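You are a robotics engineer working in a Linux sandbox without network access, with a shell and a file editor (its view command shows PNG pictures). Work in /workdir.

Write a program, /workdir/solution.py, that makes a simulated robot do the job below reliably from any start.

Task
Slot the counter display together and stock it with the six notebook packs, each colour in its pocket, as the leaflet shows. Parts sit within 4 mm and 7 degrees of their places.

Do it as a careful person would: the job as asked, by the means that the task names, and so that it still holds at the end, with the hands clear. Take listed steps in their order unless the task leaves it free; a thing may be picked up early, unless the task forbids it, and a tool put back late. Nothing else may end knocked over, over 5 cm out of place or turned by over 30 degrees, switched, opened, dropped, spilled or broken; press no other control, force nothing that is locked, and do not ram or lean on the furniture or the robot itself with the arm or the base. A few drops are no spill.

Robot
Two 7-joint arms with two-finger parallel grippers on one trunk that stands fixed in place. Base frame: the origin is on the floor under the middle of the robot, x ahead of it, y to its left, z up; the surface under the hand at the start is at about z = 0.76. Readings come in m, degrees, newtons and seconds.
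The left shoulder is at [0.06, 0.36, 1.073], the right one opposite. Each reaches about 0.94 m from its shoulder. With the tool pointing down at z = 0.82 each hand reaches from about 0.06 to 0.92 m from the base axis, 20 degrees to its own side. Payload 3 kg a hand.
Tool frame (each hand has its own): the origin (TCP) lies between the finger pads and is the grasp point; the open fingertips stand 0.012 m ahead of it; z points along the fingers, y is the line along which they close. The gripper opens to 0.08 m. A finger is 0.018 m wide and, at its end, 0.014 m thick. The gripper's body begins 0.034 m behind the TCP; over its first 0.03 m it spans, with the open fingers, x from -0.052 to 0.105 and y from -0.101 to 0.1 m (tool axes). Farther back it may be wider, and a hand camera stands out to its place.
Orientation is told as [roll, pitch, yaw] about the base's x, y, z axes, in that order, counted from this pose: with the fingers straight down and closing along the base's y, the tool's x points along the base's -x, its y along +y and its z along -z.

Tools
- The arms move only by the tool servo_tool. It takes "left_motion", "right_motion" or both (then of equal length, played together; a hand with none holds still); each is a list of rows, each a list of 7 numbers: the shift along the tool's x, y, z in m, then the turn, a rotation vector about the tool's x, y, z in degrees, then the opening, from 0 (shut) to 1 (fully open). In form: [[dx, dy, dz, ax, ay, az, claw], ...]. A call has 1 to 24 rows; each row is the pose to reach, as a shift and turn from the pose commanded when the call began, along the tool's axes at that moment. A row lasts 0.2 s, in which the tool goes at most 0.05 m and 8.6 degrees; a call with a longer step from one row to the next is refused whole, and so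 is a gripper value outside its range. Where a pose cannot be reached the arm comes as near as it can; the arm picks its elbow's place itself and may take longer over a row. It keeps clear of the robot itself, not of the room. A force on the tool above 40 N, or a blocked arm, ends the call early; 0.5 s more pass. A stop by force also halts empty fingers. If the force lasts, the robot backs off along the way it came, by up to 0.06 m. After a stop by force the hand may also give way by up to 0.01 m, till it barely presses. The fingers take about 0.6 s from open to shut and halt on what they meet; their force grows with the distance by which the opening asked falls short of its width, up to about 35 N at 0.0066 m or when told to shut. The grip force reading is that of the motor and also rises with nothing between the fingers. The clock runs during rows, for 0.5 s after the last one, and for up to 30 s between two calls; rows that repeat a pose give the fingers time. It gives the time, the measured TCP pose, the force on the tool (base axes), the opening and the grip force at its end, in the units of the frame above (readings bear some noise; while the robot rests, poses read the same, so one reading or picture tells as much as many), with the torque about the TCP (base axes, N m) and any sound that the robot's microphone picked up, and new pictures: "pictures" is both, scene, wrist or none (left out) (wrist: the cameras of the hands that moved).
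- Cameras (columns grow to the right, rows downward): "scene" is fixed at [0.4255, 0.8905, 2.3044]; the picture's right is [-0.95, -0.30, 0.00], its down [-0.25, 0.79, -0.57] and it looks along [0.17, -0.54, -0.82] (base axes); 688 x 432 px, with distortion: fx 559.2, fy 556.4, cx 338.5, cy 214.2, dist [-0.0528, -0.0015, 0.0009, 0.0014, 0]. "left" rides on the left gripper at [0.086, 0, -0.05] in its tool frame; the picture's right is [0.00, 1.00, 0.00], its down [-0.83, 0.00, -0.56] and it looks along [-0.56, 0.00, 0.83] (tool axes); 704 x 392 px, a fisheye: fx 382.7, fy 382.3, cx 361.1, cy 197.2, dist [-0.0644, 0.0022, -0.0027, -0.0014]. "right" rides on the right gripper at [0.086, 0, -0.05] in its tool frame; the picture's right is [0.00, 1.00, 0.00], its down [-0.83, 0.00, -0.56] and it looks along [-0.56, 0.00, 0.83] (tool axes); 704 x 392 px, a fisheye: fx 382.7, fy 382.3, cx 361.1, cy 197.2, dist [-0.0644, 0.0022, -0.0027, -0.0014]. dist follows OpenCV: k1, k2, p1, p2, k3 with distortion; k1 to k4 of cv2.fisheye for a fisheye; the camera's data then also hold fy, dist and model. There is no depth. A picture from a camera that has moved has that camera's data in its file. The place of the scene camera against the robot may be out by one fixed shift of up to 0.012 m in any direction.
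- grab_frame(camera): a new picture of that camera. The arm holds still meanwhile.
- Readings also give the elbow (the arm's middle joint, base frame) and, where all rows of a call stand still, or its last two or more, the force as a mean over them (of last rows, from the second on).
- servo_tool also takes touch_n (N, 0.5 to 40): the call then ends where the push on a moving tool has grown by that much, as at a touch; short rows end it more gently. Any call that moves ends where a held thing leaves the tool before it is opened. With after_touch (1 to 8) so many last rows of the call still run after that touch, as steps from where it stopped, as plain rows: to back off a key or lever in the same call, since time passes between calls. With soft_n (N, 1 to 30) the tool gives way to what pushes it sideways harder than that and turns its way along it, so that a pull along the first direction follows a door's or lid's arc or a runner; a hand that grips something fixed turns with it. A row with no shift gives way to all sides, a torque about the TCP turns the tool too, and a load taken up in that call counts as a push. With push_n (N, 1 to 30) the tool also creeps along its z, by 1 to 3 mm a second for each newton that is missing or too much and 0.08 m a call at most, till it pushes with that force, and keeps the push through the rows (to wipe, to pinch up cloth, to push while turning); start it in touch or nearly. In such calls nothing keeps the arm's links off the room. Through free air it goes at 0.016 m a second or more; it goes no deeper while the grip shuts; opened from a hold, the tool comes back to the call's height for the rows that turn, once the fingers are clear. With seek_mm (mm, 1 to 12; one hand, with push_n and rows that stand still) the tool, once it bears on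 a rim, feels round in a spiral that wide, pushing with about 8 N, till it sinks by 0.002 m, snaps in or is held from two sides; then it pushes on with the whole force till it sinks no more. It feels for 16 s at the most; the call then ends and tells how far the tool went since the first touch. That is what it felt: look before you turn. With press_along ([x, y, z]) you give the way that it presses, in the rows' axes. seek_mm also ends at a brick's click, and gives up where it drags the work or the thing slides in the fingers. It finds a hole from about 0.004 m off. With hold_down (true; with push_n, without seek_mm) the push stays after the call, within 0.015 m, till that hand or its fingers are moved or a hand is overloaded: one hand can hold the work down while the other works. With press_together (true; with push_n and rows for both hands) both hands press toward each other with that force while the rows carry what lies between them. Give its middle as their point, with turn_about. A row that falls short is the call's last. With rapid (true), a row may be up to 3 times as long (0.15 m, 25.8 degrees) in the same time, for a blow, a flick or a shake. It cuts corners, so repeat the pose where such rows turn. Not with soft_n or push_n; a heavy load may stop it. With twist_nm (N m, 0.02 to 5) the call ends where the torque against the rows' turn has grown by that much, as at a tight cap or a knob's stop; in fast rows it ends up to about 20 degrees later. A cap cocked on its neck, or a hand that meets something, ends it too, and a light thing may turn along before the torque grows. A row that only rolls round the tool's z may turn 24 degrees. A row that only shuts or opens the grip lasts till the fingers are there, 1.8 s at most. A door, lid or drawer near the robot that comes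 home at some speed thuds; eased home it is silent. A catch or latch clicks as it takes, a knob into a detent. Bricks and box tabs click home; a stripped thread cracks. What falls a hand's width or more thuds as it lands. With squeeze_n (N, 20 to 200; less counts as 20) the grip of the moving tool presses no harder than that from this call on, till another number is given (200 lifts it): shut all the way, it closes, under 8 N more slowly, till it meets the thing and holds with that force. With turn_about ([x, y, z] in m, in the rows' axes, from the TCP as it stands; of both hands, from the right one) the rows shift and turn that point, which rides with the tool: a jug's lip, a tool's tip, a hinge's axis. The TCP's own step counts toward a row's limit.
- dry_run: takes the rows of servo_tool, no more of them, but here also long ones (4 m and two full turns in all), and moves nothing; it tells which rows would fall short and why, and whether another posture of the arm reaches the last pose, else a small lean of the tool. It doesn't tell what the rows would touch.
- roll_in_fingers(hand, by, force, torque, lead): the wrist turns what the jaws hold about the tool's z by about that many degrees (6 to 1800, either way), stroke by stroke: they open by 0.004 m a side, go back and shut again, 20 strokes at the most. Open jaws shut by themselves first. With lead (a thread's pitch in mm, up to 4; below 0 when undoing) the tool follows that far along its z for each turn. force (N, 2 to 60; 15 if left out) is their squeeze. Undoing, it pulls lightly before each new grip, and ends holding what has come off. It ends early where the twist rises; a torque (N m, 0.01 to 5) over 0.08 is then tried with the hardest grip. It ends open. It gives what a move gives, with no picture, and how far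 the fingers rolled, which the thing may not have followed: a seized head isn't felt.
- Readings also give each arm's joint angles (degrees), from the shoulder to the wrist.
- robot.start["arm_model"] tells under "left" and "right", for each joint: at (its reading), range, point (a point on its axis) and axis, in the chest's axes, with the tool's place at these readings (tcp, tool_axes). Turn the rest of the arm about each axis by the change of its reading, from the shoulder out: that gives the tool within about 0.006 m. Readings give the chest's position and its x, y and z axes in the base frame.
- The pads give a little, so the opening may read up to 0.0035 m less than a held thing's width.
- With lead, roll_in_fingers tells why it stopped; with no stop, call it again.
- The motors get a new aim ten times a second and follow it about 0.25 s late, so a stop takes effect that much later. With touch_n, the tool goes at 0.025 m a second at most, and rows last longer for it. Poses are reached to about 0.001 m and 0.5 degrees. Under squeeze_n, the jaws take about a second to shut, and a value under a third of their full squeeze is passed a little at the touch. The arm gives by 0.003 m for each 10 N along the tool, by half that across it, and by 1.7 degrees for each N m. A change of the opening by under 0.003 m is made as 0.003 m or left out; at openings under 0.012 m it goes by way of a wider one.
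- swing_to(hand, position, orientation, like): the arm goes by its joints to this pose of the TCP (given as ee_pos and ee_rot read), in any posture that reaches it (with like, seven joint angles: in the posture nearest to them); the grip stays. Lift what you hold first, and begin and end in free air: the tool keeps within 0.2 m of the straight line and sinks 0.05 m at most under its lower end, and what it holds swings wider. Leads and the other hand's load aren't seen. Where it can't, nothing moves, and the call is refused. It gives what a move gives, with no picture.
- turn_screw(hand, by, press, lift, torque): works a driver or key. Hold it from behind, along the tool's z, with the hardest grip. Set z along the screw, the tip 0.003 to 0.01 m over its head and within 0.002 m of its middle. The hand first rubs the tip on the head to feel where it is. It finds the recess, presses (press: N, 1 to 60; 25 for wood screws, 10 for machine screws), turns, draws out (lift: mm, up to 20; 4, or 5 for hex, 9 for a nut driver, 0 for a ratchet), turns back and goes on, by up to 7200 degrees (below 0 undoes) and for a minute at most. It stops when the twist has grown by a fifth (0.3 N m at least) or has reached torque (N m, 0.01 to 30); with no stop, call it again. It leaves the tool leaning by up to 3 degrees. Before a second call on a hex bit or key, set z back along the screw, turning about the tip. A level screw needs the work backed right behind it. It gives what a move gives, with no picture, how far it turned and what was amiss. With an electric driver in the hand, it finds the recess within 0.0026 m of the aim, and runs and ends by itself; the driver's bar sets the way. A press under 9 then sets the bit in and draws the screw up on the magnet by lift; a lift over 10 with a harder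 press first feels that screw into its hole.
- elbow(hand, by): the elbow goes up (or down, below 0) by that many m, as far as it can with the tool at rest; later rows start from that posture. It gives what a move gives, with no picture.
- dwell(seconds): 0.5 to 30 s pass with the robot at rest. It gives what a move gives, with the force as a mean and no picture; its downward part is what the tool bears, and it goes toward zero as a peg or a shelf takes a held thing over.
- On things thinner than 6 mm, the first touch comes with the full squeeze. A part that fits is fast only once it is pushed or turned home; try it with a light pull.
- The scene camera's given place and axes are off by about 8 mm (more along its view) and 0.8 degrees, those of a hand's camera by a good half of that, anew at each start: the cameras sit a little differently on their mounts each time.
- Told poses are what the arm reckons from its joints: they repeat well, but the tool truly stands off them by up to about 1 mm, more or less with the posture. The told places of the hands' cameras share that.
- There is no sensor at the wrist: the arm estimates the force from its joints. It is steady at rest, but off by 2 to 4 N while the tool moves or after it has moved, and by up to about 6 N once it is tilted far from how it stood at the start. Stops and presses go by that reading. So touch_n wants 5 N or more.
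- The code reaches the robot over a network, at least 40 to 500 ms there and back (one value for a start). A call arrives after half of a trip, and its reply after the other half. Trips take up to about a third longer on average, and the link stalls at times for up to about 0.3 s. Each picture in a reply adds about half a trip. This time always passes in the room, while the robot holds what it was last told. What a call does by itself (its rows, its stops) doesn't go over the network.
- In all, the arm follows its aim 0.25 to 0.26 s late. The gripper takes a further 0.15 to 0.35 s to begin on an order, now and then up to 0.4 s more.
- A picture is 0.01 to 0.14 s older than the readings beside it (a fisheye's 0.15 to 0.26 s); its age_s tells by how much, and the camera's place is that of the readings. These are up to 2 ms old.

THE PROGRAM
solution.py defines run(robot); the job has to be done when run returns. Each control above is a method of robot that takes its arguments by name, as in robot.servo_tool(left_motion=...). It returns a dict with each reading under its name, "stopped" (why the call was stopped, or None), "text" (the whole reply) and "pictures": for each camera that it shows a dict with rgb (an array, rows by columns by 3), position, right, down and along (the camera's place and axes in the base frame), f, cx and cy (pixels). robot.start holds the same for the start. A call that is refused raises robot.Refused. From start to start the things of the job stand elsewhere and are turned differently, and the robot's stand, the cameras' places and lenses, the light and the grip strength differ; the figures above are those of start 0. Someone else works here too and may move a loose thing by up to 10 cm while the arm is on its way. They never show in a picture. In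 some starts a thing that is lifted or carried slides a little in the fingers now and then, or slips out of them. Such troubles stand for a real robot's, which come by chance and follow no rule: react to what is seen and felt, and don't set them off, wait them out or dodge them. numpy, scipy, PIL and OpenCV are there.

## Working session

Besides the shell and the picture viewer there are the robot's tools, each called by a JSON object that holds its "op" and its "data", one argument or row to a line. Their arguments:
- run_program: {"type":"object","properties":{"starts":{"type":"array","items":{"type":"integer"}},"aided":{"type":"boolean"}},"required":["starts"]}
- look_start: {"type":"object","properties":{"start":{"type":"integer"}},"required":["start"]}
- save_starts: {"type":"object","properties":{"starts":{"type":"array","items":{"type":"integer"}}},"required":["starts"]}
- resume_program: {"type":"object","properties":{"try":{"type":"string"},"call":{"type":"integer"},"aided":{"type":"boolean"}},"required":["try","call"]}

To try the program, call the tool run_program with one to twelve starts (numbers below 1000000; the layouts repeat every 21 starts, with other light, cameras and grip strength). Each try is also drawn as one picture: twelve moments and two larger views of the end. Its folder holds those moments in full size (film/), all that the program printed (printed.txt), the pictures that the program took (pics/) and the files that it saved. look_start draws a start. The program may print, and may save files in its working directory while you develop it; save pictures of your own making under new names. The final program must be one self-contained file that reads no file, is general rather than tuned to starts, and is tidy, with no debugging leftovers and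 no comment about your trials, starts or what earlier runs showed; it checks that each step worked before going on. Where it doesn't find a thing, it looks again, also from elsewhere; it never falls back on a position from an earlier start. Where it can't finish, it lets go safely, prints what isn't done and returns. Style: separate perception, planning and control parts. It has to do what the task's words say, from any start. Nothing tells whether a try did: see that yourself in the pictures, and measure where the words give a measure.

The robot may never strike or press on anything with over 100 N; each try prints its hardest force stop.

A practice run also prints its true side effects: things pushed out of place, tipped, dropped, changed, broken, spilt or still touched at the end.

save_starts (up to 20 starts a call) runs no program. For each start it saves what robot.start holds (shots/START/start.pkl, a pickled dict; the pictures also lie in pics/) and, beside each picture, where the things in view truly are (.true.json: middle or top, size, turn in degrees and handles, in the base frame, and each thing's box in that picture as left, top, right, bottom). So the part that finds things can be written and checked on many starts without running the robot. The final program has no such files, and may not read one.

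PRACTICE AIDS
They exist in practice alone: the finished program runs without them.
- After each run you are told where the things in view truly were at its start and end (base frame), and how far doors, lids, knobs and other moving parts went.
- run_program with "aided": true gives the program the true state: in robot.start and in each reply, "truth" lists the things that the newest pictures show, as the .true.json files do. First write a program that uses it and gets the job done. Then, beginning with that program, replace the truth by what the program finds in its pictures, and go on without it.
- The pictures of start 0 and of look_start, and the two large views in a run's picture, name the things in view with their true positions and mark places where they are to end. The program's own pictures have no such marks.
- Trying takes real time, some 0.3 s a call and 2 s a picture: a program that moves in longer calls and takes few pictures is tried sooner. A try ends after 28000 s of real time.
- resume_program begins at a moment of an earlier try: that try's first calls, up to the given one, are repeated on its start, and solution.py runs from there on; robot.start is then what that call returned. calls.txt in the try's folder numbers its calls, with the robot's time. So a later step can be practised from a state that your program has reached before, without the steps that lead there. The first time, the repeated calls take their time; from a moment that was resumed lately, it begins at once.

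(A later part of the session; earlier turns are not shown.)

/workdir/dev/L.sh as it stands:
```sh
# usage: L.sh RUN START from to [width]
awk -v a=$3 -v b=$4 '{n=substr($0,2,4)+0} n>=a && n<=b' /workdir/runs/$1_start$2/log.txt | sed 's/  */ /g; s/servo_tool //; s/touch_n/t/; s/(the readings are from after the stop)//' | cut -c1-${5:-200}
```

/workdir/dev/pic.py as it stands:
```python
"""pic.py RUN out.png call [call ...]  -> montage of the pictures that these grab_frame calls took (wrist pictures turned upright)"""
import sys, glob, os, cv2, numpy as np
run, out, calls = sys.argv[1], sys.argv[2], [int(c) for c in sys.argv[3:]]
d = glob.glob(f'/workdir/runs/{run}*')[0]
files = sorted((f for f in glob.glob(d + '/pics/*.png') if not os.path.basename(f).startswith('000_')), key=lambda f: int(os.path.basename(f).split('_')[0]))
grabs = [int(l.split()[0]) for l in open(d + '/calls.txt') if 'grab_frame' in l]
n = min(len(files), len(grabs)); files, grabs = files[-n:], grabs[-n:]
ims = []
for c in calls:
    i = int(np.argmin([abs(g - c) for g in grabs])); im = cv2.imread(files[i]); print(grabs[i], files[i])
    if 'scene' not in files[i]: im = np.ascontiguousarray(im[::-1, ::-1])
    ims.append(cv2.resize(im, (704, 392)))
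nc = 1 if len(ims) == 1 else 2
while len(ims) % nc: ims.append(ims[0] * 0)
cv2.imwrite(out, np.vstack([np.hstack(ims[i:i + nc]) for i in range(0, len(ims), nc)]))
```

View /workdir/v/a.png

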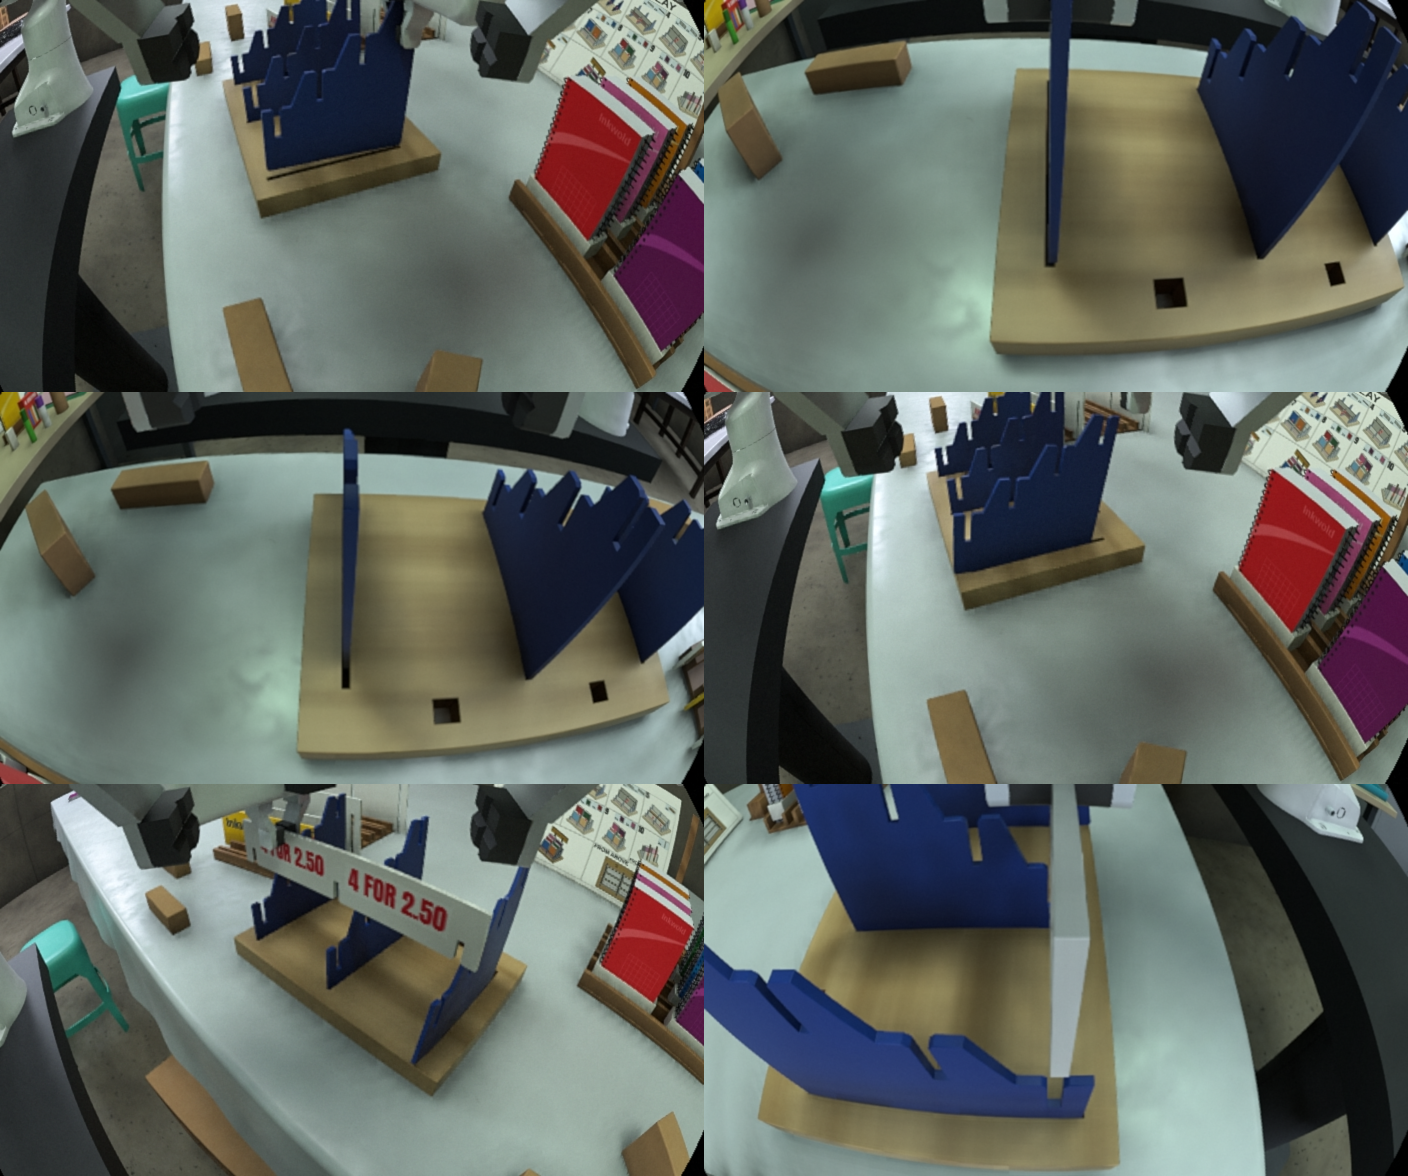

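```bash
cd /workdir; bash dev/L.sh 038 47 620 760 210 | head -90; grep -h "part .* True\|part .* False" runs/0{27,28,31,38}_start*/log.txt | awk '{print}' | sed 's/^.*part //' | awk '{k=$1; if ($2!="True" && $2!="False") k=$1" "$2; print k, $NF}' | sort | awk '{n=NF; v=$n; $n=""; c[$0]++; if (v<0.65) l[$0]=l[$0]" "v} END {for (k in c) print k, c[k], l[k]}'
```

```text
[ 622 1211.5] offered True moved (0.20 0.88 -0.69 | -0.28 -0.18 0.02) sup 0.81 0.95
[ 625 1219.5] . {'t': 8.0} l [0.682 0.0701 0.9732] F[1.2, 0.9, -1.7] w0.0152
[ 629 1223.7] close_on price board left (-68.0 0.0 17.0 | 0.00 0.00 0.00) tool (681.5 69.8 974.0 | -0.34 -27.18 -89.87) True w 0.004
[ 637 1239.0] held True moved (-1.21 0.21 0.83 | -0.04 0.32 -0.10) disp (0.07 -0.06 0.05 | -0.16 -0.01 0.03) rel (-1.6 -67.2 116.7 | -0.17 0.23 -0.03) sup 0.54 0.90
[ 639 1244.0] . {'t': 8} l [0.4483 0.0572 0.8517] F[-0.5, 1.0, -4.1] w0.004
[ 641 1244.0] held True moved (-0.04 0.05 -0.04 | -0.05 0.04 -0.13) disp (0.02 -0.09 -0.08 | -0.13 0.01 -0.01) rel (-0.3 -66.8 75.5 | -0.23 0.24 -0.14) sup 0.24 0.89
[ 646 1252.1] . {'t': 8} STOP row 13 (left hand): touch l [0.4492 0.0564 0.8336] F[0.8, -1.0, -1.6] w0.004
[ 646 1252.1] lower 53.6 left 35.2
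[ 647 1257.1] . {'push_n': 7, 'press_along': [0.01396218033914527, -0.0017451582382867533, 0.9999010010710561]} l [0.4478 0.0574 0.8263] F[-5.4, 2.3, 1.7] w0.004
[ 648 1258.8] . {'t': 8} STOP row 6 (left hand): touch l [0.4479 0.0579 0.8243] F[-3.6, 1.7, -0.6] w0.004
[ 648 1258.8] lower 27.9 left 25.9
[ 649 1263.8] . {'push_n': 7, 'press_along': [0.01221700083524717, -0.001745198111449739, 0.9999238466874081]} l [0.4486 0.0583 0.8229] F[-6.4, 6.4, 8.1] w0.004
[ 653 1266.9] held True moved (1.80 0.22 7.88 | -0.02 -6.96 -0.10) disp (0.01 -0.07 0.17 | -0.13 -0.01 -0.01) rel (1.1 -66.3 120.0 | 0.02 -6.99 0.35) sup 0.56 0.87
[ 655 1271.5] . {'t': 8} l [0.4481 0.0576 0.852 ] F[0.7, -0.7, -3.4] w0.004
[ 657 1271.5] held True moved (-0.33 0.11 0.20 | -0.03 0.12 -0.05) disp (-0.01 -0.04 0.03 | -0.07 0.01 -0.01) rel (-0.9 -67.6 76.0 | 0.03 0.01 -0.21) sup 0.24 0.89
[ 663 1276.3] held True moved (0.09 0.14 -0.25 | -0.04 -0.03 -0.04) disp (0.00 -0.03 0.05 | -0.07 -0.00 -0.01) rel (1.5 -66.9 75.0 | 0.04 -0.01 -0.19) sup 0.26 0.91
[ 668 1284.5] . {'t': 8} STOP row 13 (left hand): touch l [0.4492 0.0565 0.8333] F[0.7, 0.4, -0.9] w0.004
[ 668 1284.5] lower 53.5 left 34.5
[ 669 1289.5] . {'push_n': 7, 'press_along': [-0.1062640713362332, 0.0017354462191846928, 0.9943364296702943]} l [0.4486 0.0571 0.8285] F[-1.6, -0.2, -0.3] w0.004
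[ 670 1291.5] . {'t': 8} STOP row 7 (left hand): touch l [0.4484 0.0581 0.8237] F[-2.4, 1.7, -0.9] w0.004
[ 670 1291.5] lower 29.7 left 24.9
[ 671 1296.5] . {'push_n': 7, 'press_along': [-0.10452846326765346, 0.0017357672744932051, 0.9945203806251892]} l [0.4487 0.0584 0.8225] F[-4.8, 4.8, 6.5] w0.004
[ 675 1299.5] held True moved (1.52 0.65 7.81 | 0.10 -6.41 0.07) disp (0.01 -0.12 0.04 | -0.17 0.01 -0.01) rel (0.4 -66.1 121.7 | 0.27 -6.84 0.43) sup 0.73 0.75
[ 677 1304.3] . {'t': 8} l [0.4483 0.0571 0.8518] F[0.4, -0.2, -1.7] w0.004
[ 679 1304.3] held True moved (0.24 0.10 0.80 | -0.03 0.08 -0.06) disp (-0.01 -0.03 0.32 | -0.27 -0.04 -0.02) rel (0.3 -68.3 76.2 | 0.14 -0.00 -0.32) sup 0.24 0.90
[ 684 1308.2] held True moved (0.46 -0.10 0.50 | -0.02 0.08 -0.05) disp (-0.01 0.03 0.20 | -0.23 -0.03 -0.01) rel (-0.9 -66.8 76.7 | 0.11 0.06 -0.42) sup 0.26 0.91
[ 690 1313.0] held True moved (-0.07 0.04 0.17 | -0.01 -0.09 -0.05) disp (-0.00 -0.01 0.09 | -0.18 0.01 -0.02) rel (-0.9 -67.5 75.9 | 0.07 0.04 0.08) sup 0.24 0.89
[ 692 1318.3] . {'t': 8} STOP row 14 (left hand): touch l [0.449 0.0584 0.8335] F[-1.3, -1.5, -1.2] w0.004
[ 692 1318.3] lower 31.0 left 13.8
[ 693 1323.3] . {'push_n': 7, 'press_along': [-0.20449605184179037, 0.0034168848358973603, 0.978861425166575]} l [0.4492 0.0572 0.8278] F[-6.1, -0.4, 7.6] w0.004
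[ 694 1325.2] . {'t': 8} STOP row 6 (left hand): touch l [0.4491 0.0577 0.8252] F[-0.7, 0.8, -2.6] w0.004
[ 694 1325.2] lower 8.1 left 5.5
[ 695 1330.2] . {'push_n': 7, 'press_along': [-0.15815806725448353, -0.0017233613258019892, 0.9874123028340628]} l [0.4498 0.0585 0.8226] F[-2.0, 4.3, 8.0] w0.004
[ 695 1330.2] inserted, height 21.9 drop 19.0
[ 702 1338.1] part price board True (-0.76 0.19 -0.19 | 0.84 0.00 -0.27) sup 0.35
[ 702 1338.1] ===== fit low board
[ 705 1346.1] confirm board rack True (1.18 -1.47 0.00 | 0.00 0.00 0.09) sup 0.79
[ 705 1346.1] part low board True (-0.10 -0.18 0.00 | -0.08 -0.00 -0.06) sup 0.94
[ 708 1352.8] . {'t': 8.0} l [0.6261 0.38 0.8398] F[1.4, -0.9, -1.4] w0.0149
[ 710 1355.0] close_on low board left (-68.0 0.0 74.0 | 0.00 0.00 0.00) tool (626.1 379.9 840.0 | 0.00 0.00 -81.65) True w 0.0037
[ 710 1355.0] lift low board left
[ 715 1364.2] confirm plinth True (0.21 1.00 -0.00 | -0.00 -0.00 -0.03) sup 0.57
[ 715 1364.2] held True moved (0.43 0.36 0.81 | 0.23 0.24 0.17) disp (0.10 -0.09 0.15 | -0.14 -0.03 -0.02) rel (-0.3 -30.6 146.9 | 0.67 0.06 0.23) sup 0.84 0.83
[ 717 1369.5] . {'t': 8} l [0.4881 0.0605 0.9402] F[-0.3, 0.4, -0.9] w0.0037
[ 719 1369.5] confirm plinth False (0.00 0.00 0.00 | 0.00 0.00 0.00) sup 0.34
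[ 721 1373.6] find_again plinth True (0.25 -2.35 0.00 | 0.00 -0.00 -0.25)
[ 721 1373.6] held True moved (0.70 0.12 -0.46 | -0.00 -0.68 0.02) disp (0.45 0.75 0.27 | 0.17 -0.12 0.18) rel (0.4 -28.3 107.0 | -0.44 -0.99 -0.34) sup 0.87 0.82
[ 727 1380.0] confirm plinth True (-0.51 -0.76 -0.42 | -0.04 0.15 0.07) sup 0.58
[ 727 1380.0] held True moved (0.76 -0.50 2.85 | -0.17 -1.08 -0.01) disp (-0.06 0.15 0.05 | -0.14 -0.06 0.03) rel (1.2 -29.3 110.2 | -0.02 -0.96 -0.08) sup 0.67 0.85
[ 732 1389.8] . {'t': 8} STOP row 21 (left hand): touch l [0.4864 0.0598 0.8931] F[0.9, 0.7, -2.2] w0.0037
[ 732 1389.8] lower 83.4 left 37.9
[ 733 1394.8] . {'push_n': 7, 'press_along': [-0.022687333572781354, -0.0017448791346480978, 0.9997410866280143]} l [0.487 0.0615 0.8838] F[-1.3, 9.5, 9.3] w0.0037
[ 734 1396.4] . {'t': 8} STOP row 5 (left hand): touch l [0.487 0.0614 0.8841] F[0.6, -0.4, 1.8] w0.0037
[ 734 1396.4] lower 28.6 left 28.9
[ 735 1401.4] . {'push_n': 7, 'press_along': [-0.024432178152653153, -0.0, 0.9997014897811832]} l [0.4872 0.0617 0.8831] F[-2.2, 1.7, 7.7] w0.0037
[ 738 1404.0] confirm plinth True (2.62 1.63 -0.05 | 0.14 0.06 0.15) sup 0.63
[ 738 1404.0] held True moved (4.12 -0.18 5.13 | -0.07 -4.16 0.09) disp (0.02 -0.12 -0.14 | -0.21 0.06 -0.03) rel (-1.2 -30.2 148.5 | 0.13 -4.44 -0.22) sup 0.80 0.78
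[ 740 1408.9] . {'t': 8} l [0.4875 0.0548 0.9381] F[0.4, -2.7, -3.3] w0.0037
[ 742 1408.9] held True moved (0.05 0.22 -0.68 | 0.08 -0.09 0.06) disp (0.01 0.03 0.02 | -0.27 0.06 -0.00) rel (0.0 -29.3 104.6 | 0.35 -0.03 -0.14) sup 0.82 0.81
[ 748 1413.8] held True moved (0.29 0.34 -0.01 | 0.10 -0.05 0.07) disp (0.07 0.03 0.05 | -0.24 0.03 -0.02) rel (0.0 -29.2 105.0 | 0.23 -0.16 -0.15) sup 0.82 0.80
[ 754 1418.8] held True moved (0.02 -0.04 -0.38 | 0.06 -0.01 0.01) disp (0.14 -0.05 0.08 | -0.19 -0.01 -0.03) rel (-0.0 -30.1 106.0 | -0.24 0.27 -0.18) sup 0.81 0.84
[ 759 1429.0] . {'t': 8} STOP row 22 (left hand): touch l [0.4875 0.0568 0.8908] F[0.7, 1.7, 0.1] w0.0037
[ 759 1429.0] lower 84.7 left 34.3
[ 760 1434.1] . {'push_n': 7, 'press_along': [-0.10452846326765346, 0.008678730623841377, 0.9944840270218831]} l [0.4869 0.0579 0.883 ] F[-5.3, 9.7, 8.2] w0.0037
red pack  45  0.63
panel  161  0.45 0.45 0.49 0.55 0.64
low board  52  0.60 0.63
purple pack  45  0.33 0.34
orange pack  46 
green pack  46  0.41 0.60
tall board  50  0.45 0.47 0.47 0.61
high board  49  0.52 0.54
blue pack  46 
header  75  0.13 0.14 0.17 0.19 0.29 0.29 0.61
low riser  44 
price board  71  0.35
tall riser  46  0.11
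post  179  0.22 0.23 0.25 0.25 0.26 0.26 0.26 0.27 0.27 0.27 0.28 0.29 0.29 0.30 0.30 0.31 0.31 0.32 0.32 0.32 0.32 0.32 0.32 0.32 0.33 0.33 0.33 0.34 0.34 0.36 0.37 0.37 0.38 0.39 0.39 0.39 0.39 0.39 0.40 0.40 0.40 0.40 0.40 0.41 0.42 0.42 0.43 0.43 0.43 0.44 0.44 0.45 0.46 0.46 0.47 0.47 0.47 0.47 0.48 0.49 0.52 0.53 0.54 0.55 0.55 0.55 0.55 0.55 0.57 0.57 0.58 0.59 0.60 0.60 0.61 0.62 0.62 0.62 0.63 0.64 0.64 0.64 0.64
pink pack  46  0.59 0.61 0.63 0.63
```

```bash
cd /workdir; for d in runs/0*_start*; do [ -f $d/log.txt ] || continue; n=$(grep -c " lift " $d/log.txt); [ $n -gt 0 ] || continue; echo "## $(basename $d) lifts $n"; grep -E "SLIP/LOST|  FOUND" $d/log.txt | sed 's/  */ /g; s/rel (.*)//' | cut -c1-110; done | tail -150
```

```text
## 026_start10 lifts 10
## 026_start11 lifts 21
## 026_start2 lifts 5
## 026_start7 lifts 14
## 027_start15 lifts 24
## 027_start16 lifts 23
## 027_start18 lifts 22
[ 356 683.0] SLIP/LOST low riser (437.5 245.4 760.0 | 0.00 0.00 0.40)
[ 371 709.6] FOUND low riser 4 (389.9 269.5 759.4 | -0.38 -0.23 0.69)  sup 0.83
## 027_start19 lifts 23
## 027_start20 lifts 25
## 027_start22 lifts 23
[ 39 99.7] SLIP/LOST low riser (563.2 71.4 760.0 | 0.00 0.00 96.46)
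[ 54 127.9] FOUND low riser 4 (553.9 147.1 759.2 | -0.85 0.56 96.34)  sup 0.90
## 027_start28 lifts 22
## 027_start33 lifts 23
[ 28 87.8] SLIP/LOST low riser (543.9 189.3 760.0 | 0.00 0.00 74.77)
[ 49 136.6] FOUND low riser 6 (544.9 188.1 759.9 | 0.39 -0.19 75.22)  sup 0.68
[ 51 146.8] SLIP/LOST low riser (545.0 188.0 760.0 | 0.00 -0.00 75.22)
[ 66 176.1] FOUND low riser 4 (548.5 191.3 760.3 | -0.75 -0.88 75.33)  sup 0.68
[ 70 191.3] SLIP/LOST low riser (548.3 191.2 760.0 | -0.00 -0.00 75.32)
[ 92 241.9] FOUND low riser 6 (546.0 189.2 760.3 | 1.45 0.06 75.36)  sup 0.59
[ 94 252.0] SLIP/LOST low riser (546.4 189.1 760.0 | 0.00 0.00 75.36)
[ 108 279.4] FOUND low riser 4 (548.6 191.1 760.1 | -0.46 -0.79 75.35)  sup 0.68
[ 111 293.4] SLIP/LOST low riser (548.5 190.9 760.0 | -0.00 -0.00 75.34)
[ 125 321.0] FOUND low riser 4 (550.4 188.6 756.4 | -3.33 0.43 75.75)  sup 0.56
[ 142 364.7] SLIP/LOST low riser (559.4 51.5 760.0 | 0.00 0.00 166.22)
[ 155 387.6] FOUND low riser 4 (559.5 50.3 754.4 | -0.05 -1.01 166.13)  sup 0.63
[1146 2222.5] SLIP/LOST header (611.3 28.3 996.6 | 0.22 0.08 -91.73)
[1197 2366.5] FOUND header 6 (603.4 -215.4 772.8 | 0.55 6.69 -91.17)  sup 0.85
[1222 2424.7] SLIP/LOST header (608.8 27.5 996.4 | -0.09 -0.00 -91.26)
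[1236 2455.3] FOUND header 4 (744.9 -95.8 772.9 | -89.77 6.23 -5.77)  sup 0.60
## 028_start21 lifts 20
[ 173 374.7] SLIP/LOST panel (758.4 72.5 970.2 | 0.30 -0.80 151.60)
[ 190 398.7] FOUND panel 4 (637.9 128.6 809.2 | 90.36 42.97 -114.58)  sup 0.85
[ 568 963.2] SLIP/LOST red pack (534.9 -24.3 934.5 | 0.20 0.10 -91.10)
[ 586 990.3] FOUND red pack 4 (646.1 -76.8 774.8 | -90.69 -0.15 -92.69)  sup 0.79
[ 751 1270.5] SLIP/LOST purple pack (556.8 -107.9 845.6 | 0.04 0.06 -91.63)
## 028_start23 lifts 11
## 028_start24 lifts 23
[ 646 1131.7] SLIP/LOST tall riser (562.4 -315.3 959.9 | 0.10 0.10 169.90)
[ 663 1160.7] FOUND tall riser 4 (554.7 -342.6 772.6 | -89.42 0.36 168.37)  sup 0.93
[ 956 1750.1] SLIP/LOST header (630.6 -82.5 998.3 | -0.12 0.13 -91.99)
[ 972 1780.3] FOUND header 4 (629.0 -117.2 911.1 | 177.89 -89.70 -90.49)  sup 0.76
## 028_start25 lifts 28
[ 696 1243.0] SLIP/LOST tall riser (557.7 87.8 785.9 | 0.25 -0.01 -88.78)
[ 713 1272.8] FOUND tall riser 4 (560.2 69.6 898.8 | 5.19 -30.89 -90.76)  sup 0.80
## 028_start26 lifts 23
## 028_start27 lifts 11
[ 441 955.6] SLIP/LOST low riser (465.0 285.3 760.0 | 0.00 0.00 90.00)
[ 456 984.9] FOUND low riser 4 (466.0 282.3 758.8 | -2.11 0.20 89.97)  sup 0.82
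## 028_start29 lifts 24
[ 829 1562.7] SLIP/LOST header (657.4 -33.3 998.5 | -0.06 0.17 -98.62)
[ 844 1593.0] FOUND header 4 (703.4 170.0 787.8 | -92.24 -0.81 -110.82)  sup 0.95
[ 900 1703.4] SLIP/LOST header (657.9 -36.9 999.0 | 0.71 0.66 -97.55)
[ 914 1731.3] FOUND header 4 (704.4 187.1 786.2 | -90.27 -0.92 -110.47)  sup 0.95
[ 976 1845.1] SLIP/LOST header (657.7 -38.6 998.7 | 0.49 -0.19 -97.53)
## 028_start30 lifts 24
[ 301 614.9] SLIP/LOST low riser (470.9 256.0 794.7 | -0.10 -0.10 49.00)
[ 320 649.0] FOUND low riser 4 (471.9 254.7 758.5 | -1.37 0.13 29.12)  sup 0.86
[ 404 820.1] SLIP/LOST price board (542.3 261.4 797.3 | -0.50 0.00 -91.20)
[ 423 851.6] FOUND price board 4 (541.7 263.1 765.8 | -0.40 -0.02 -91.22)  sup 0.89
## 029_start26 lifts 1
[ 275 633.0] SLIP/LOST panel (722.1 23.4 885.2 | -16.70 15.00 83.90)
[ 294 663.0] FOUND panel 4 (705.4 -51.4 761.4 | -71.83 0.67 89.31)  sup 0.89
## 030_start26 lifts 26
[ 508 1084.4] SLIP/LOST price board (458.2 437.5 881.8 | -26.80 12.30 -171.80)
[ 527 1116.2] FOUND price board 4 (465.5 461.5 765.7 | -95.25 -0.31 -167.25)  sup 0.88
[ 628 1326.6] SLIP/LOST low board (701.9 -11.8 885.2 | 22.90 3.20 -100.90)
[ 646 1361.7] FOUND low board 4 (728.1 -10.1 762.2 | 88.31 -0.10 -100.27)  sup 0.91
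[ 800 1692.3] SLIP/LOST low riser (765.1 -90.2 887.6 | 13.50 -8.80 90.80)
[ 820 1730.1] FOUND low riser 4 (752.9 -80.5 760.0 | -2.58 -0.27 86.67)  sup 0.76
[ 905 1886.4] SLIP/LOST tall riser (732.7 28.7 884.9 | 23.10 -4.80 -170.20)
[ 923 1917.6] FOUND tall riser 4 (732.3 14.4 759.7 | 0.89 0.38 -176.72)  sup 0.85
[1003 2078.8] SLIP/LOST blue pack (539.6 -259.4 884.5 | 25.00 -2.80 -53.50)
[1020 2107.9] FOUND blue pack 4 (560.4 -257.0 772.9 | 90.31 -0.97 -35.07)  sup 0.76
[1255 2621.4] SLIP/LOST red pack (773.8 -35.7 887.0 | 15.00 -10.20 -12.70)
[1274 2653.4] FOUND red pack 4 (798.1 -30.5 775.1 | 90.51 0.68 4.13)  sup 0.71
[1285 2688.8] SLIP/LOST red pack (798.8 -29.4 775.0 | 90.00 0.00 4.40)
[1300 2723.6] FOUND red pack 4 (798.8 -30.0 774.0 | 89.95 1.10 3.73)  sup 0.69
[1318 2769.7] SLIP/LOST red pack (799.3 -29.6 775.0 | 90.00 0.00 4.40)
[1331 2800.5] FOUND red pack 4 (798.9 -30.5 773.7 | 89.89 0.75 3.72)  sup 0.69
[1607 3380.2] SLIP/LOST post (460.2 283.5 870.0 | 26.58 19.90 -55.50)
[1625 3414.4] FOUND post 4 (397.0 37.9 767.6 | -88.52 87.56 -10.63)  sup 0.94
## 031_start32 lifts 9
## 031_start35 lifts 25
## 031_start38 lifts 23
[ 280 592.5] SLIP/LOST low board (624.0 361.9 801.5 | 0.30 -0.10 -89.90)
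[ 298 623.2] FOUND low board 4 (622.9 367.4 765.8 | -0.23 0.00 -89.53)  sup 0.89
## 031_start42 lifts 24
[ 426 1022.4] SLIP/LOST low riser (464.8 340.0 877.9 | -0.10 -0.10 89.90)
[ 445 1059.3] FOUND low riser 4 (466.3 337.7 760.0 | -0.00 -0.00 89.01)  sup 0.90
[ 730 1657.6] SLIP/LOST post (725.4 -130.6 833.6 | -4.97 -4.35 179.74)
[ 746 1689.3] FOUND post 4 (962.4 -156.8 767.0 | 173.53 90.00 0.00)  sup 0.95
[ 827 1870.3] SLIP/LOST post (606.0 -108.0 836.5 | -7.95 -7.73 178.49)
[ 845 1902.9] FOUND post 4 (934.7 -79.2 767.0 | 172.95 90.00 0.00)  sup 0.93
## 031_start44 lifts 3
## 031_start47 lifts 24
## 031_start48 lifts 24
## 035_start32 lifts 5
## 035_start35 lifts 4
## 035_start38 lifts 3
## 035_start42 lifts 3
## 035_start44 lifts 4
## 035_start47 lifts 3
## 035_start48 lifts 3
## 038_start32 lifts 27
## 038_start35 lifts 29
[ 535 1075.3] SLIP/LOST tall riser (581.5 -339.3 965.5 | 0.19 0.40 106.17)
[ 553 1101.3] FOUND tall riser 4 (599.8 -355.2 810.6 | 90.28 -71.20 27.79)  sup 0.89
[ 598 1194.1] SLIP/LOST blue pack (717.7 -319.8 800.9 | 0.30 0.10 -92.30)
[ 614 1221.3] FOUND blue pack 4 (718.7 -318.7 766.9 | 0.40 -0.07 -92.10)  sup 0.78
[ 823 1596.4] SLIP/LOST post (660.4 26.3 832.3 | 6.39 5.73 2.53)
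[ 841 1630.0] FOUND post 4 (729.4 -21.1 767.0 | 90.00 0.00 142.55)  sup 0.94
[ 863 1684.6] SLIP/LOST post (734.8 34.4 802.0 | 89.80 0.40 142.60)
[ 881 1721.1] FOUND post 4 (891.8 239.3 767.0 | 52.55 -90.00 0.00)  sup 0.93
## 038_start42 lifts 26
[ 370 967.4] SLIP/LOST low board (627.7 264.5 791.2 | -0.10 0.00 -90.90)
[ 388 1001.8] FOUND low board 4 (626.3 265.9 766.5 | 0.08 0.06 -91.15)  sup 0.89
[ 528 1311.1] SLIP/LOST low riser (473.5 243.9 955.8 | 0.10 -0.20 51.00)
[ 547 1347.5] FOUND low riser 4 (416.3 307.6 760.0 | 0.00 -0.00 58.62)  sup 0.91
## 038_start44 lifts 25
[ 292 724.1] SLIP/LOST panel (702.0 -21.8 949.7 | 0.90 -0.60 132.60)
[ 312 762.6] FOUND panel 4 (620.7 60.4 827.3 | 0.48 76.56 125.61)  sup 0.80
[ 358 842.5] SLIP/LOST price board (531.8 280.1 800.8 | 0.20 0.20 -95.60)
[ 377 871.5] FOUND price board 4 (531.9 284.1 765.6 | -0.19 0.00 -95.55)  sup 0.91
[ 531 1141.8] SLIP/LOST low riser (440.6 371.2 795.4 | -0.20 0.10 89.60)
[ 549 1174.8] FOUND low riser 4 (441.1 368.7 760.0 | -0.00 0.00 89.94)  sup 0.86
[ 858 1735.9] SLIP/LOST purple pack (539.6 -116.2 965.8 | -0.00 -0.20 -89.80)
[ 875 1762.8] FOUND purple pack 4 (611.1 -282.0 800.3 | -89.99 0.43 -147.79)  sup 0.80
## 038_start47 lifts 9
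## 038_start48 lifts 4
```

```bash
cd /workdir; cat dev/slips.py | head -40; cat dev/x_drop.py
```

```text
import re,glob,sys
tot=0
for d in sorted(sum((glob.glob(f'/workdir/runs/{p}*') for p in sys.argv[1:]),[])):
    try: L=open(d+'/log.txt').read().split('\n')
    except: continue
    out=[];cur=None
    for l in L:
        m=re.match(r'\[\s*(\d+)\s+([\d.]+)\]\s+close_on (.*?) (left|right) \((\S+) (\S+) (\S+) \| .*\) True',l)
        if m: cur=[m.group(3),float(m.group(2)),m.group(5),m.group(7),0,'']; out.append(cur); continue
        m=re.search(r'held (True|False) moved \((\S+) (\S+) (\S+) \| (\S+) (\S+) (\S+)\)',l)
        if m and cur and (abs(float(m.group(4)))>3 or m.group(1)=='False'): cur[5]+=f' slide[{m.group(1)[0]} {m.group(2)},{m.group(4)},{m.group(6)}]'
        m=re.match(r'\[\s*\d+\s+([\d.]+)',l)
        if m and 'STOP' in l and 'left the tool' in l and cur: cur[5]+=f' DROP@{float(m.group(1))-cur[1]:.1f}s'
    tot+=len(out)
    if out: print(d.split('/')[-1],len(out),[f"{i}:{c[0]} x{c[2]} z{c[3]}{c[5]}" for i,c in enumerate(out) if c[5]])
print(tot)

_rng = np.random.default_rng(_CFG.get('seed', 0))
_ins = Job.insert
def _drop_insert(s, hand, place):
    i = 20 - len(s.steps_left())
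    if i in _CFG['drops']:
        _CFG['drops'].remove(i)
        hold = s.held[hand]; part = hold.part
        for _ in range(3000):
            p = pose((_rng.uniform(.45, .8), _rng.uniform(-.45, .5), TABLE_Z + _CFG.get('dropz', 0.07)), _rng.uniform(0, 360), _rng.uniform(-25, 25), _rng.choice([-1, 1]) * _rng.uniform(12, 30))
            tool = p @ hold.grip
            if reaches(hand, tool) and room_for(part, raised(p, -0.07), s.table.scene(), 0.1)[0] > _CFG.get('droproom', 0.05) and clearance(s.movers(hand), tool, [TABLE, *s.table.scene()])[0] > 0.03: break
        s.go(hand, tool)
        _log('TESTDROP', part.name, _fmt(p))
        r = s.arms.robot
        r.servo_tool(**{hand + '_motion': [[0, 0, 0, 0, 0, 0, 1]] * 5})
        r.servo_tool(**{hand + '_motion': [[0, 0, -0.03 * k, 0, 0, 0, 1] for k in (1, 2)] + [[0, 0, -0.06, 0, 0, 0, s.arms.claw[hand]]] * 5})
        s.arms.state = r.servo_tool(**{hand + '_motion': [[0, 0, 0, 0, 0, 0, s.arms.claw[hand]]]})
        s.arms.aim[hand] = s.arms.tool(hand)
        s.arms.follow({hand: [s.arms.aim[hand]]})
    return _ins(s, hand, place)
Job.insert = _drop_insert
```

```bash
cd /workdir; bash dev/L.sh 038 48 60 115 200 | grep -v "  \. \|\] \. " | tail -22; ls runs/038_start44/*lost*; python dev/pic.py 038_start44 v/a.png 863 867 871 875
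```

```text
[ 77 174.4] unwind left [-13.0, -29.7, -19.1, 148.2, -10.7, 60.7, -24.7] -> [13.4, -38.8, -42.7, 147.3, -27.7, 66.1, -10.0] 1.4s
[ 79 179.7] unwind right [-21.3, -28.9, -11.2, 148.9, -6.3, 59.7, -28.2] -> [13.7, -38.9, -42.9, 147.3, -27.8, 66.0, -10.1] 1.7s
[ 84 193.9] two hands 10 Q [57.6, 35.0, -22.1, 119.4, 25.0, 30.2, -99.3] [48.6, 13.6, -21.1, 159.8, 32.1, 9.0, -67.4] F [1.7 0.4 0. ] [-0.7 -0.6 1. ] miss 0.3 0.6
[ 85 195.5] two hands 16 Q [59.3, 35.0, -22.8, 119.6, 26.0, 30.2, -97.1] [48.4, 14.7, -20.6, 157.9, 31.5, 10.2, -67.3] F [ 0.5 0.3 -0.5] [-1.8 -1.4 2.8] miss 60.5 71.7
[ 85 195.5] expected (475.0 -100.0 760.0 | -0.00 -0.00 -90.00)
[ 86 196.7] two hands 3 Q [62.3, 25.9, -27.0, 121.6, 19.2, 36.7, -92.5] [59.7, -2.9, -40.4, 161.5, -5.2, 21.2, -40.5] F [ 1.4 0.9 -1.1] [-0.7 0.7 0.2] miss 0.4 1.2
[ 90 206.2] turned True (467.1 -101.2 760.0 | -0.00 -0.00 -115.06)
[ 90 206.2] turn from (467.1 -101.2 760.0 | -0.00 -0.00 -115.06)
[ 92 210.5] unwind left [14.4, -39.7, -43.5, 147.5, -28.7, 66.2, -9.4] -> [13.0, -38.9, -42.4, 147.5, -27.6, 65.8, -10.3] 0.8s
[ 94 215.0] unwind right [20.5, -43.0, -48.6, 146.7, -33.1, 68.9, -6.2] -> [13.7, -38.9, -42.9, 147.3, -27.9, 66.0, -10.1] 0.9s
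[ 98 227.8] two hands 10 Q [56.8, 34.4, -21.2, 120.3, 24.1, 29.7, -97.2] [49.2, 14.1, -21.7, 159.3, 34.0, 9.4, -70.6] F [ 2.6 1.8 -0.3] [-1.5 0.6 1.8] miss 0.4 0.5
[ 99 231.6] two hands 16 Q [64.9, 29.0, -25.0, 131.9, 30.4, 24.2, -75.6] [37.7, 19.1, -18.4, 148.6, 24.6, 14.2, -93.6] F [ 0.5 -1.4 0.4] [-1.4 0.4 1.7] miss 0.3 0.6
[ 99 231.6] expected (475.0 -100.0 760.0 | -0.00 -0.00 -90.00)
[ 100 232.7] two hands 3 Q [72.5, 19.2, -34.5, 134.1, 21.2, 31.5, -68.9] [45.6, 5.7, -30.2, 151.2, 6.7, 23.8, -80.4] F [ 2.4 -1.2 -1.7] [ 0.2 -0.8 -0.8] miss 0.3 0.6
[ 105 243.2] turned True (475.0 -100.0 760.0 | -0.00 -0.00 -93.36)
[ 105 243.2] turn from (475.0 -100.0 760.0 | -0.00 -0.00 -93.36)
[ 107 261.5] confirm tall riser True (-3.19 0.48 -0.00 | -0.00 -0.00 0.17) sup 0.91
[ 113 272.3] close_on tall riser right (-15.0 0.0 32.0 | 0.00 0.00 0.00) tool (564.6 -407.7 792.0 | -0.00 -0.00 90.17) True w 0.0296
[ 113 272.3] lift tall riser right
[ 114 274.3] HANDOVER from right
[ 115 279.9] EXC 1, in bring_plinth
[ 115 279.9] end; cpu 69
runs/038_start44/o0312_001_lost_panel.jpg
runs/038_start44/o0377_002_lost_price_board.jpg
runs/038_start44/o0549_003_lost_low_riser.jpg
runs/038_start44/o0875_004_lost_purple_pack.jpg
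runs/038_start44/state_0312_lost.pkl
runs/038_start44/state_0377_lost.pkl
runs/038_start44/state_0549_lost.pkl
runs/038_start44/state_0875_lost.pkl
866 /workdir/runs/038_start44/pics/925_right.png
866 /workdir/runs/038_start44/pics/925_right.png
872 /workdir/runs/038_start44/pics/931_right.png
875 /workdir/runs/038_start44/pics/934_left.png
```

View /workdir/v/a.png

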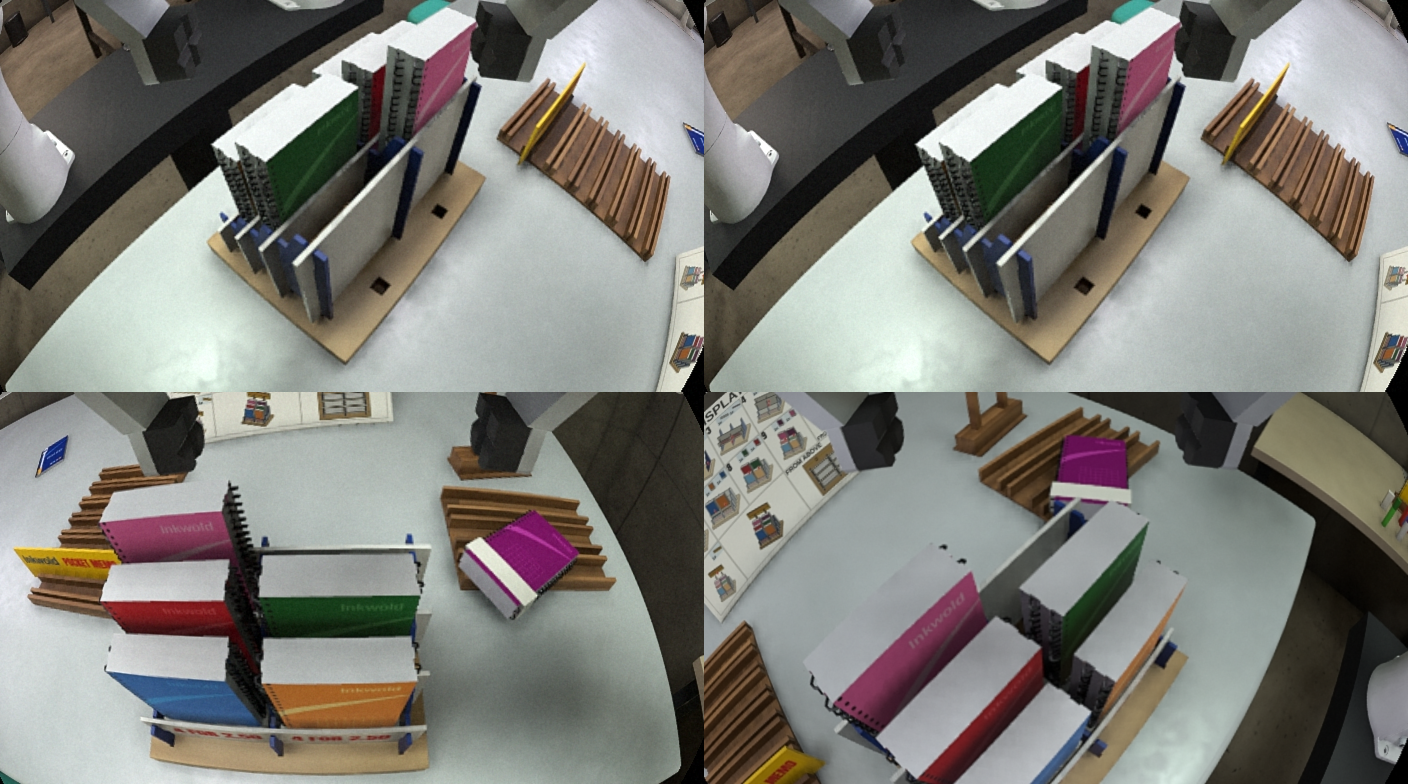

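```bash
cd /workdir; python - <<'E'
import json,glob,cv2,numpy as np
f=sorted(glob.glob('shots/*/*true.json')+glob.glob('shots/*/pics/*true.json')+glob.glob('pics/*true.json'))
print(len(f),f[:2])
seen=set()
for g in f[:30]:
    d=json.load(open(g))
    L=d if isinstance(d,list) else d.get('things',d)
    for t in (L if isinstance(L,list) else L.values()):
        n=t.get('name')
        if n not in seen: seen.add(n); print({k:v for k,v in t.items() if k!='box'})
a=cv2.imread('runs/038_start44/pics/931_right.png')[::-1,::-1][80:240,440:600]
b=cv2.imread('runs/038_start44/pics/934_left.png')[::-1,::-1][20:180,310:470]
cv2.imwrite('v/a.png',np.hstack([cv2.resize(x,None,fx=4.4,fy=4.4,interpolation=cv2.INTER_CUBIC) for x in (a,b)]))
E
```

```text
60 ['shots/0/pics/000_left.true.json', 'shots/0/pics/000_right.true.json']
{'name': 'display plinth', 'centre': [0.747, -0.062, 0.773], 'size': [0.27, 0.193, 0.026], 'yaw': 136.0, 'tilt': 0, 'foot_top_z': [0.76, 0.786]}
{'name': 'stepped side panel', 'centre': [0.78, 0.274, 0.842], 'size': [0.14, 0.004, 0.153], 'yaw': -90.0, 'tilt': 0, 'foot_top_z': [0.766, 0.919]}
{'name': 'price board', 'centre': [0.62, 0.265, 0.788], 'size': [0.25, 0.004, 0.045], 'yaw': -90.0, 'tilt': 0, 'foot_top_z': [0.766, 0.811]}
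{'name': 'low cross board', 'centre': [0.7, 0.265, 0.803], 'size': [0.25, 0.004, 0.075], 'yaw': -90.0, 'tilt': 0, 'foot_top_z': [0.766, 0.841]}
{'name': 'high cross board', 'centre': [0.74, 0.265, 0.818], 'size': [0.25, 0.004, 0.105], 'yaw': -90.0, 'tilt': 0, 'foot_top_z': [0.766, 0.871]}
{'name': 'tall cross board', 'centre': [0.9, 0.265, 0.833], 'size': [0.25, 0.004, 0.135], 'yaw': -90.0, 'tilt': 0, 'foot_top_z': [0.766, 0.901]}
{'name': 'low riser', 'centre': [0.542, 0.264, 0.775], 'size': [0.101, 0.03, 0.03], 'yaw': 112.0, 'tilt': 0, 'foot_top_z': [0.76, 0.79]}
{'name': 'tall riser', 'centre': [0.506, -0.312, 0.79], 'size': [0.101, 0.03, 0.06], 'yaw': -153.0, 'tilt': 0, 'foot_top_z': [0.76, 0.82]}
{'name': 'blue notebook pack', 'centre': [0.756, -0.438, 0.839], 'size': [0.1, 0.03, 0.147], 'yaw': -85.0, 'tilt': 0, 'foot_top_z': [0.766, 0.913]}
{'name': 'orange notebook pack', 'centre': [0.804, -0.303, 0.839], 'size': [0.1, 0.03, 0.147], 'yaw': -85.0, 'tilt': 0, 'foot_top_z': [0.766, 0.913]}
{'name': 'red notebook pack', 'centre': [0.684, -0.314, 0.839], 'size': [0.1, 0.03, 0.147], 'yaw': -85.0, 'tilt': 0, 'foot_top_z': [0.766, 0.913]}
{'name': 'green notebook pack', 'centre': [0.816, -0.432, 0.839], 'size': [0.1, 0.03, 0.147], 'yaw': -85.0, 'tilt': 0, 'foot_top_z': [0.766, 0.913]}
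```

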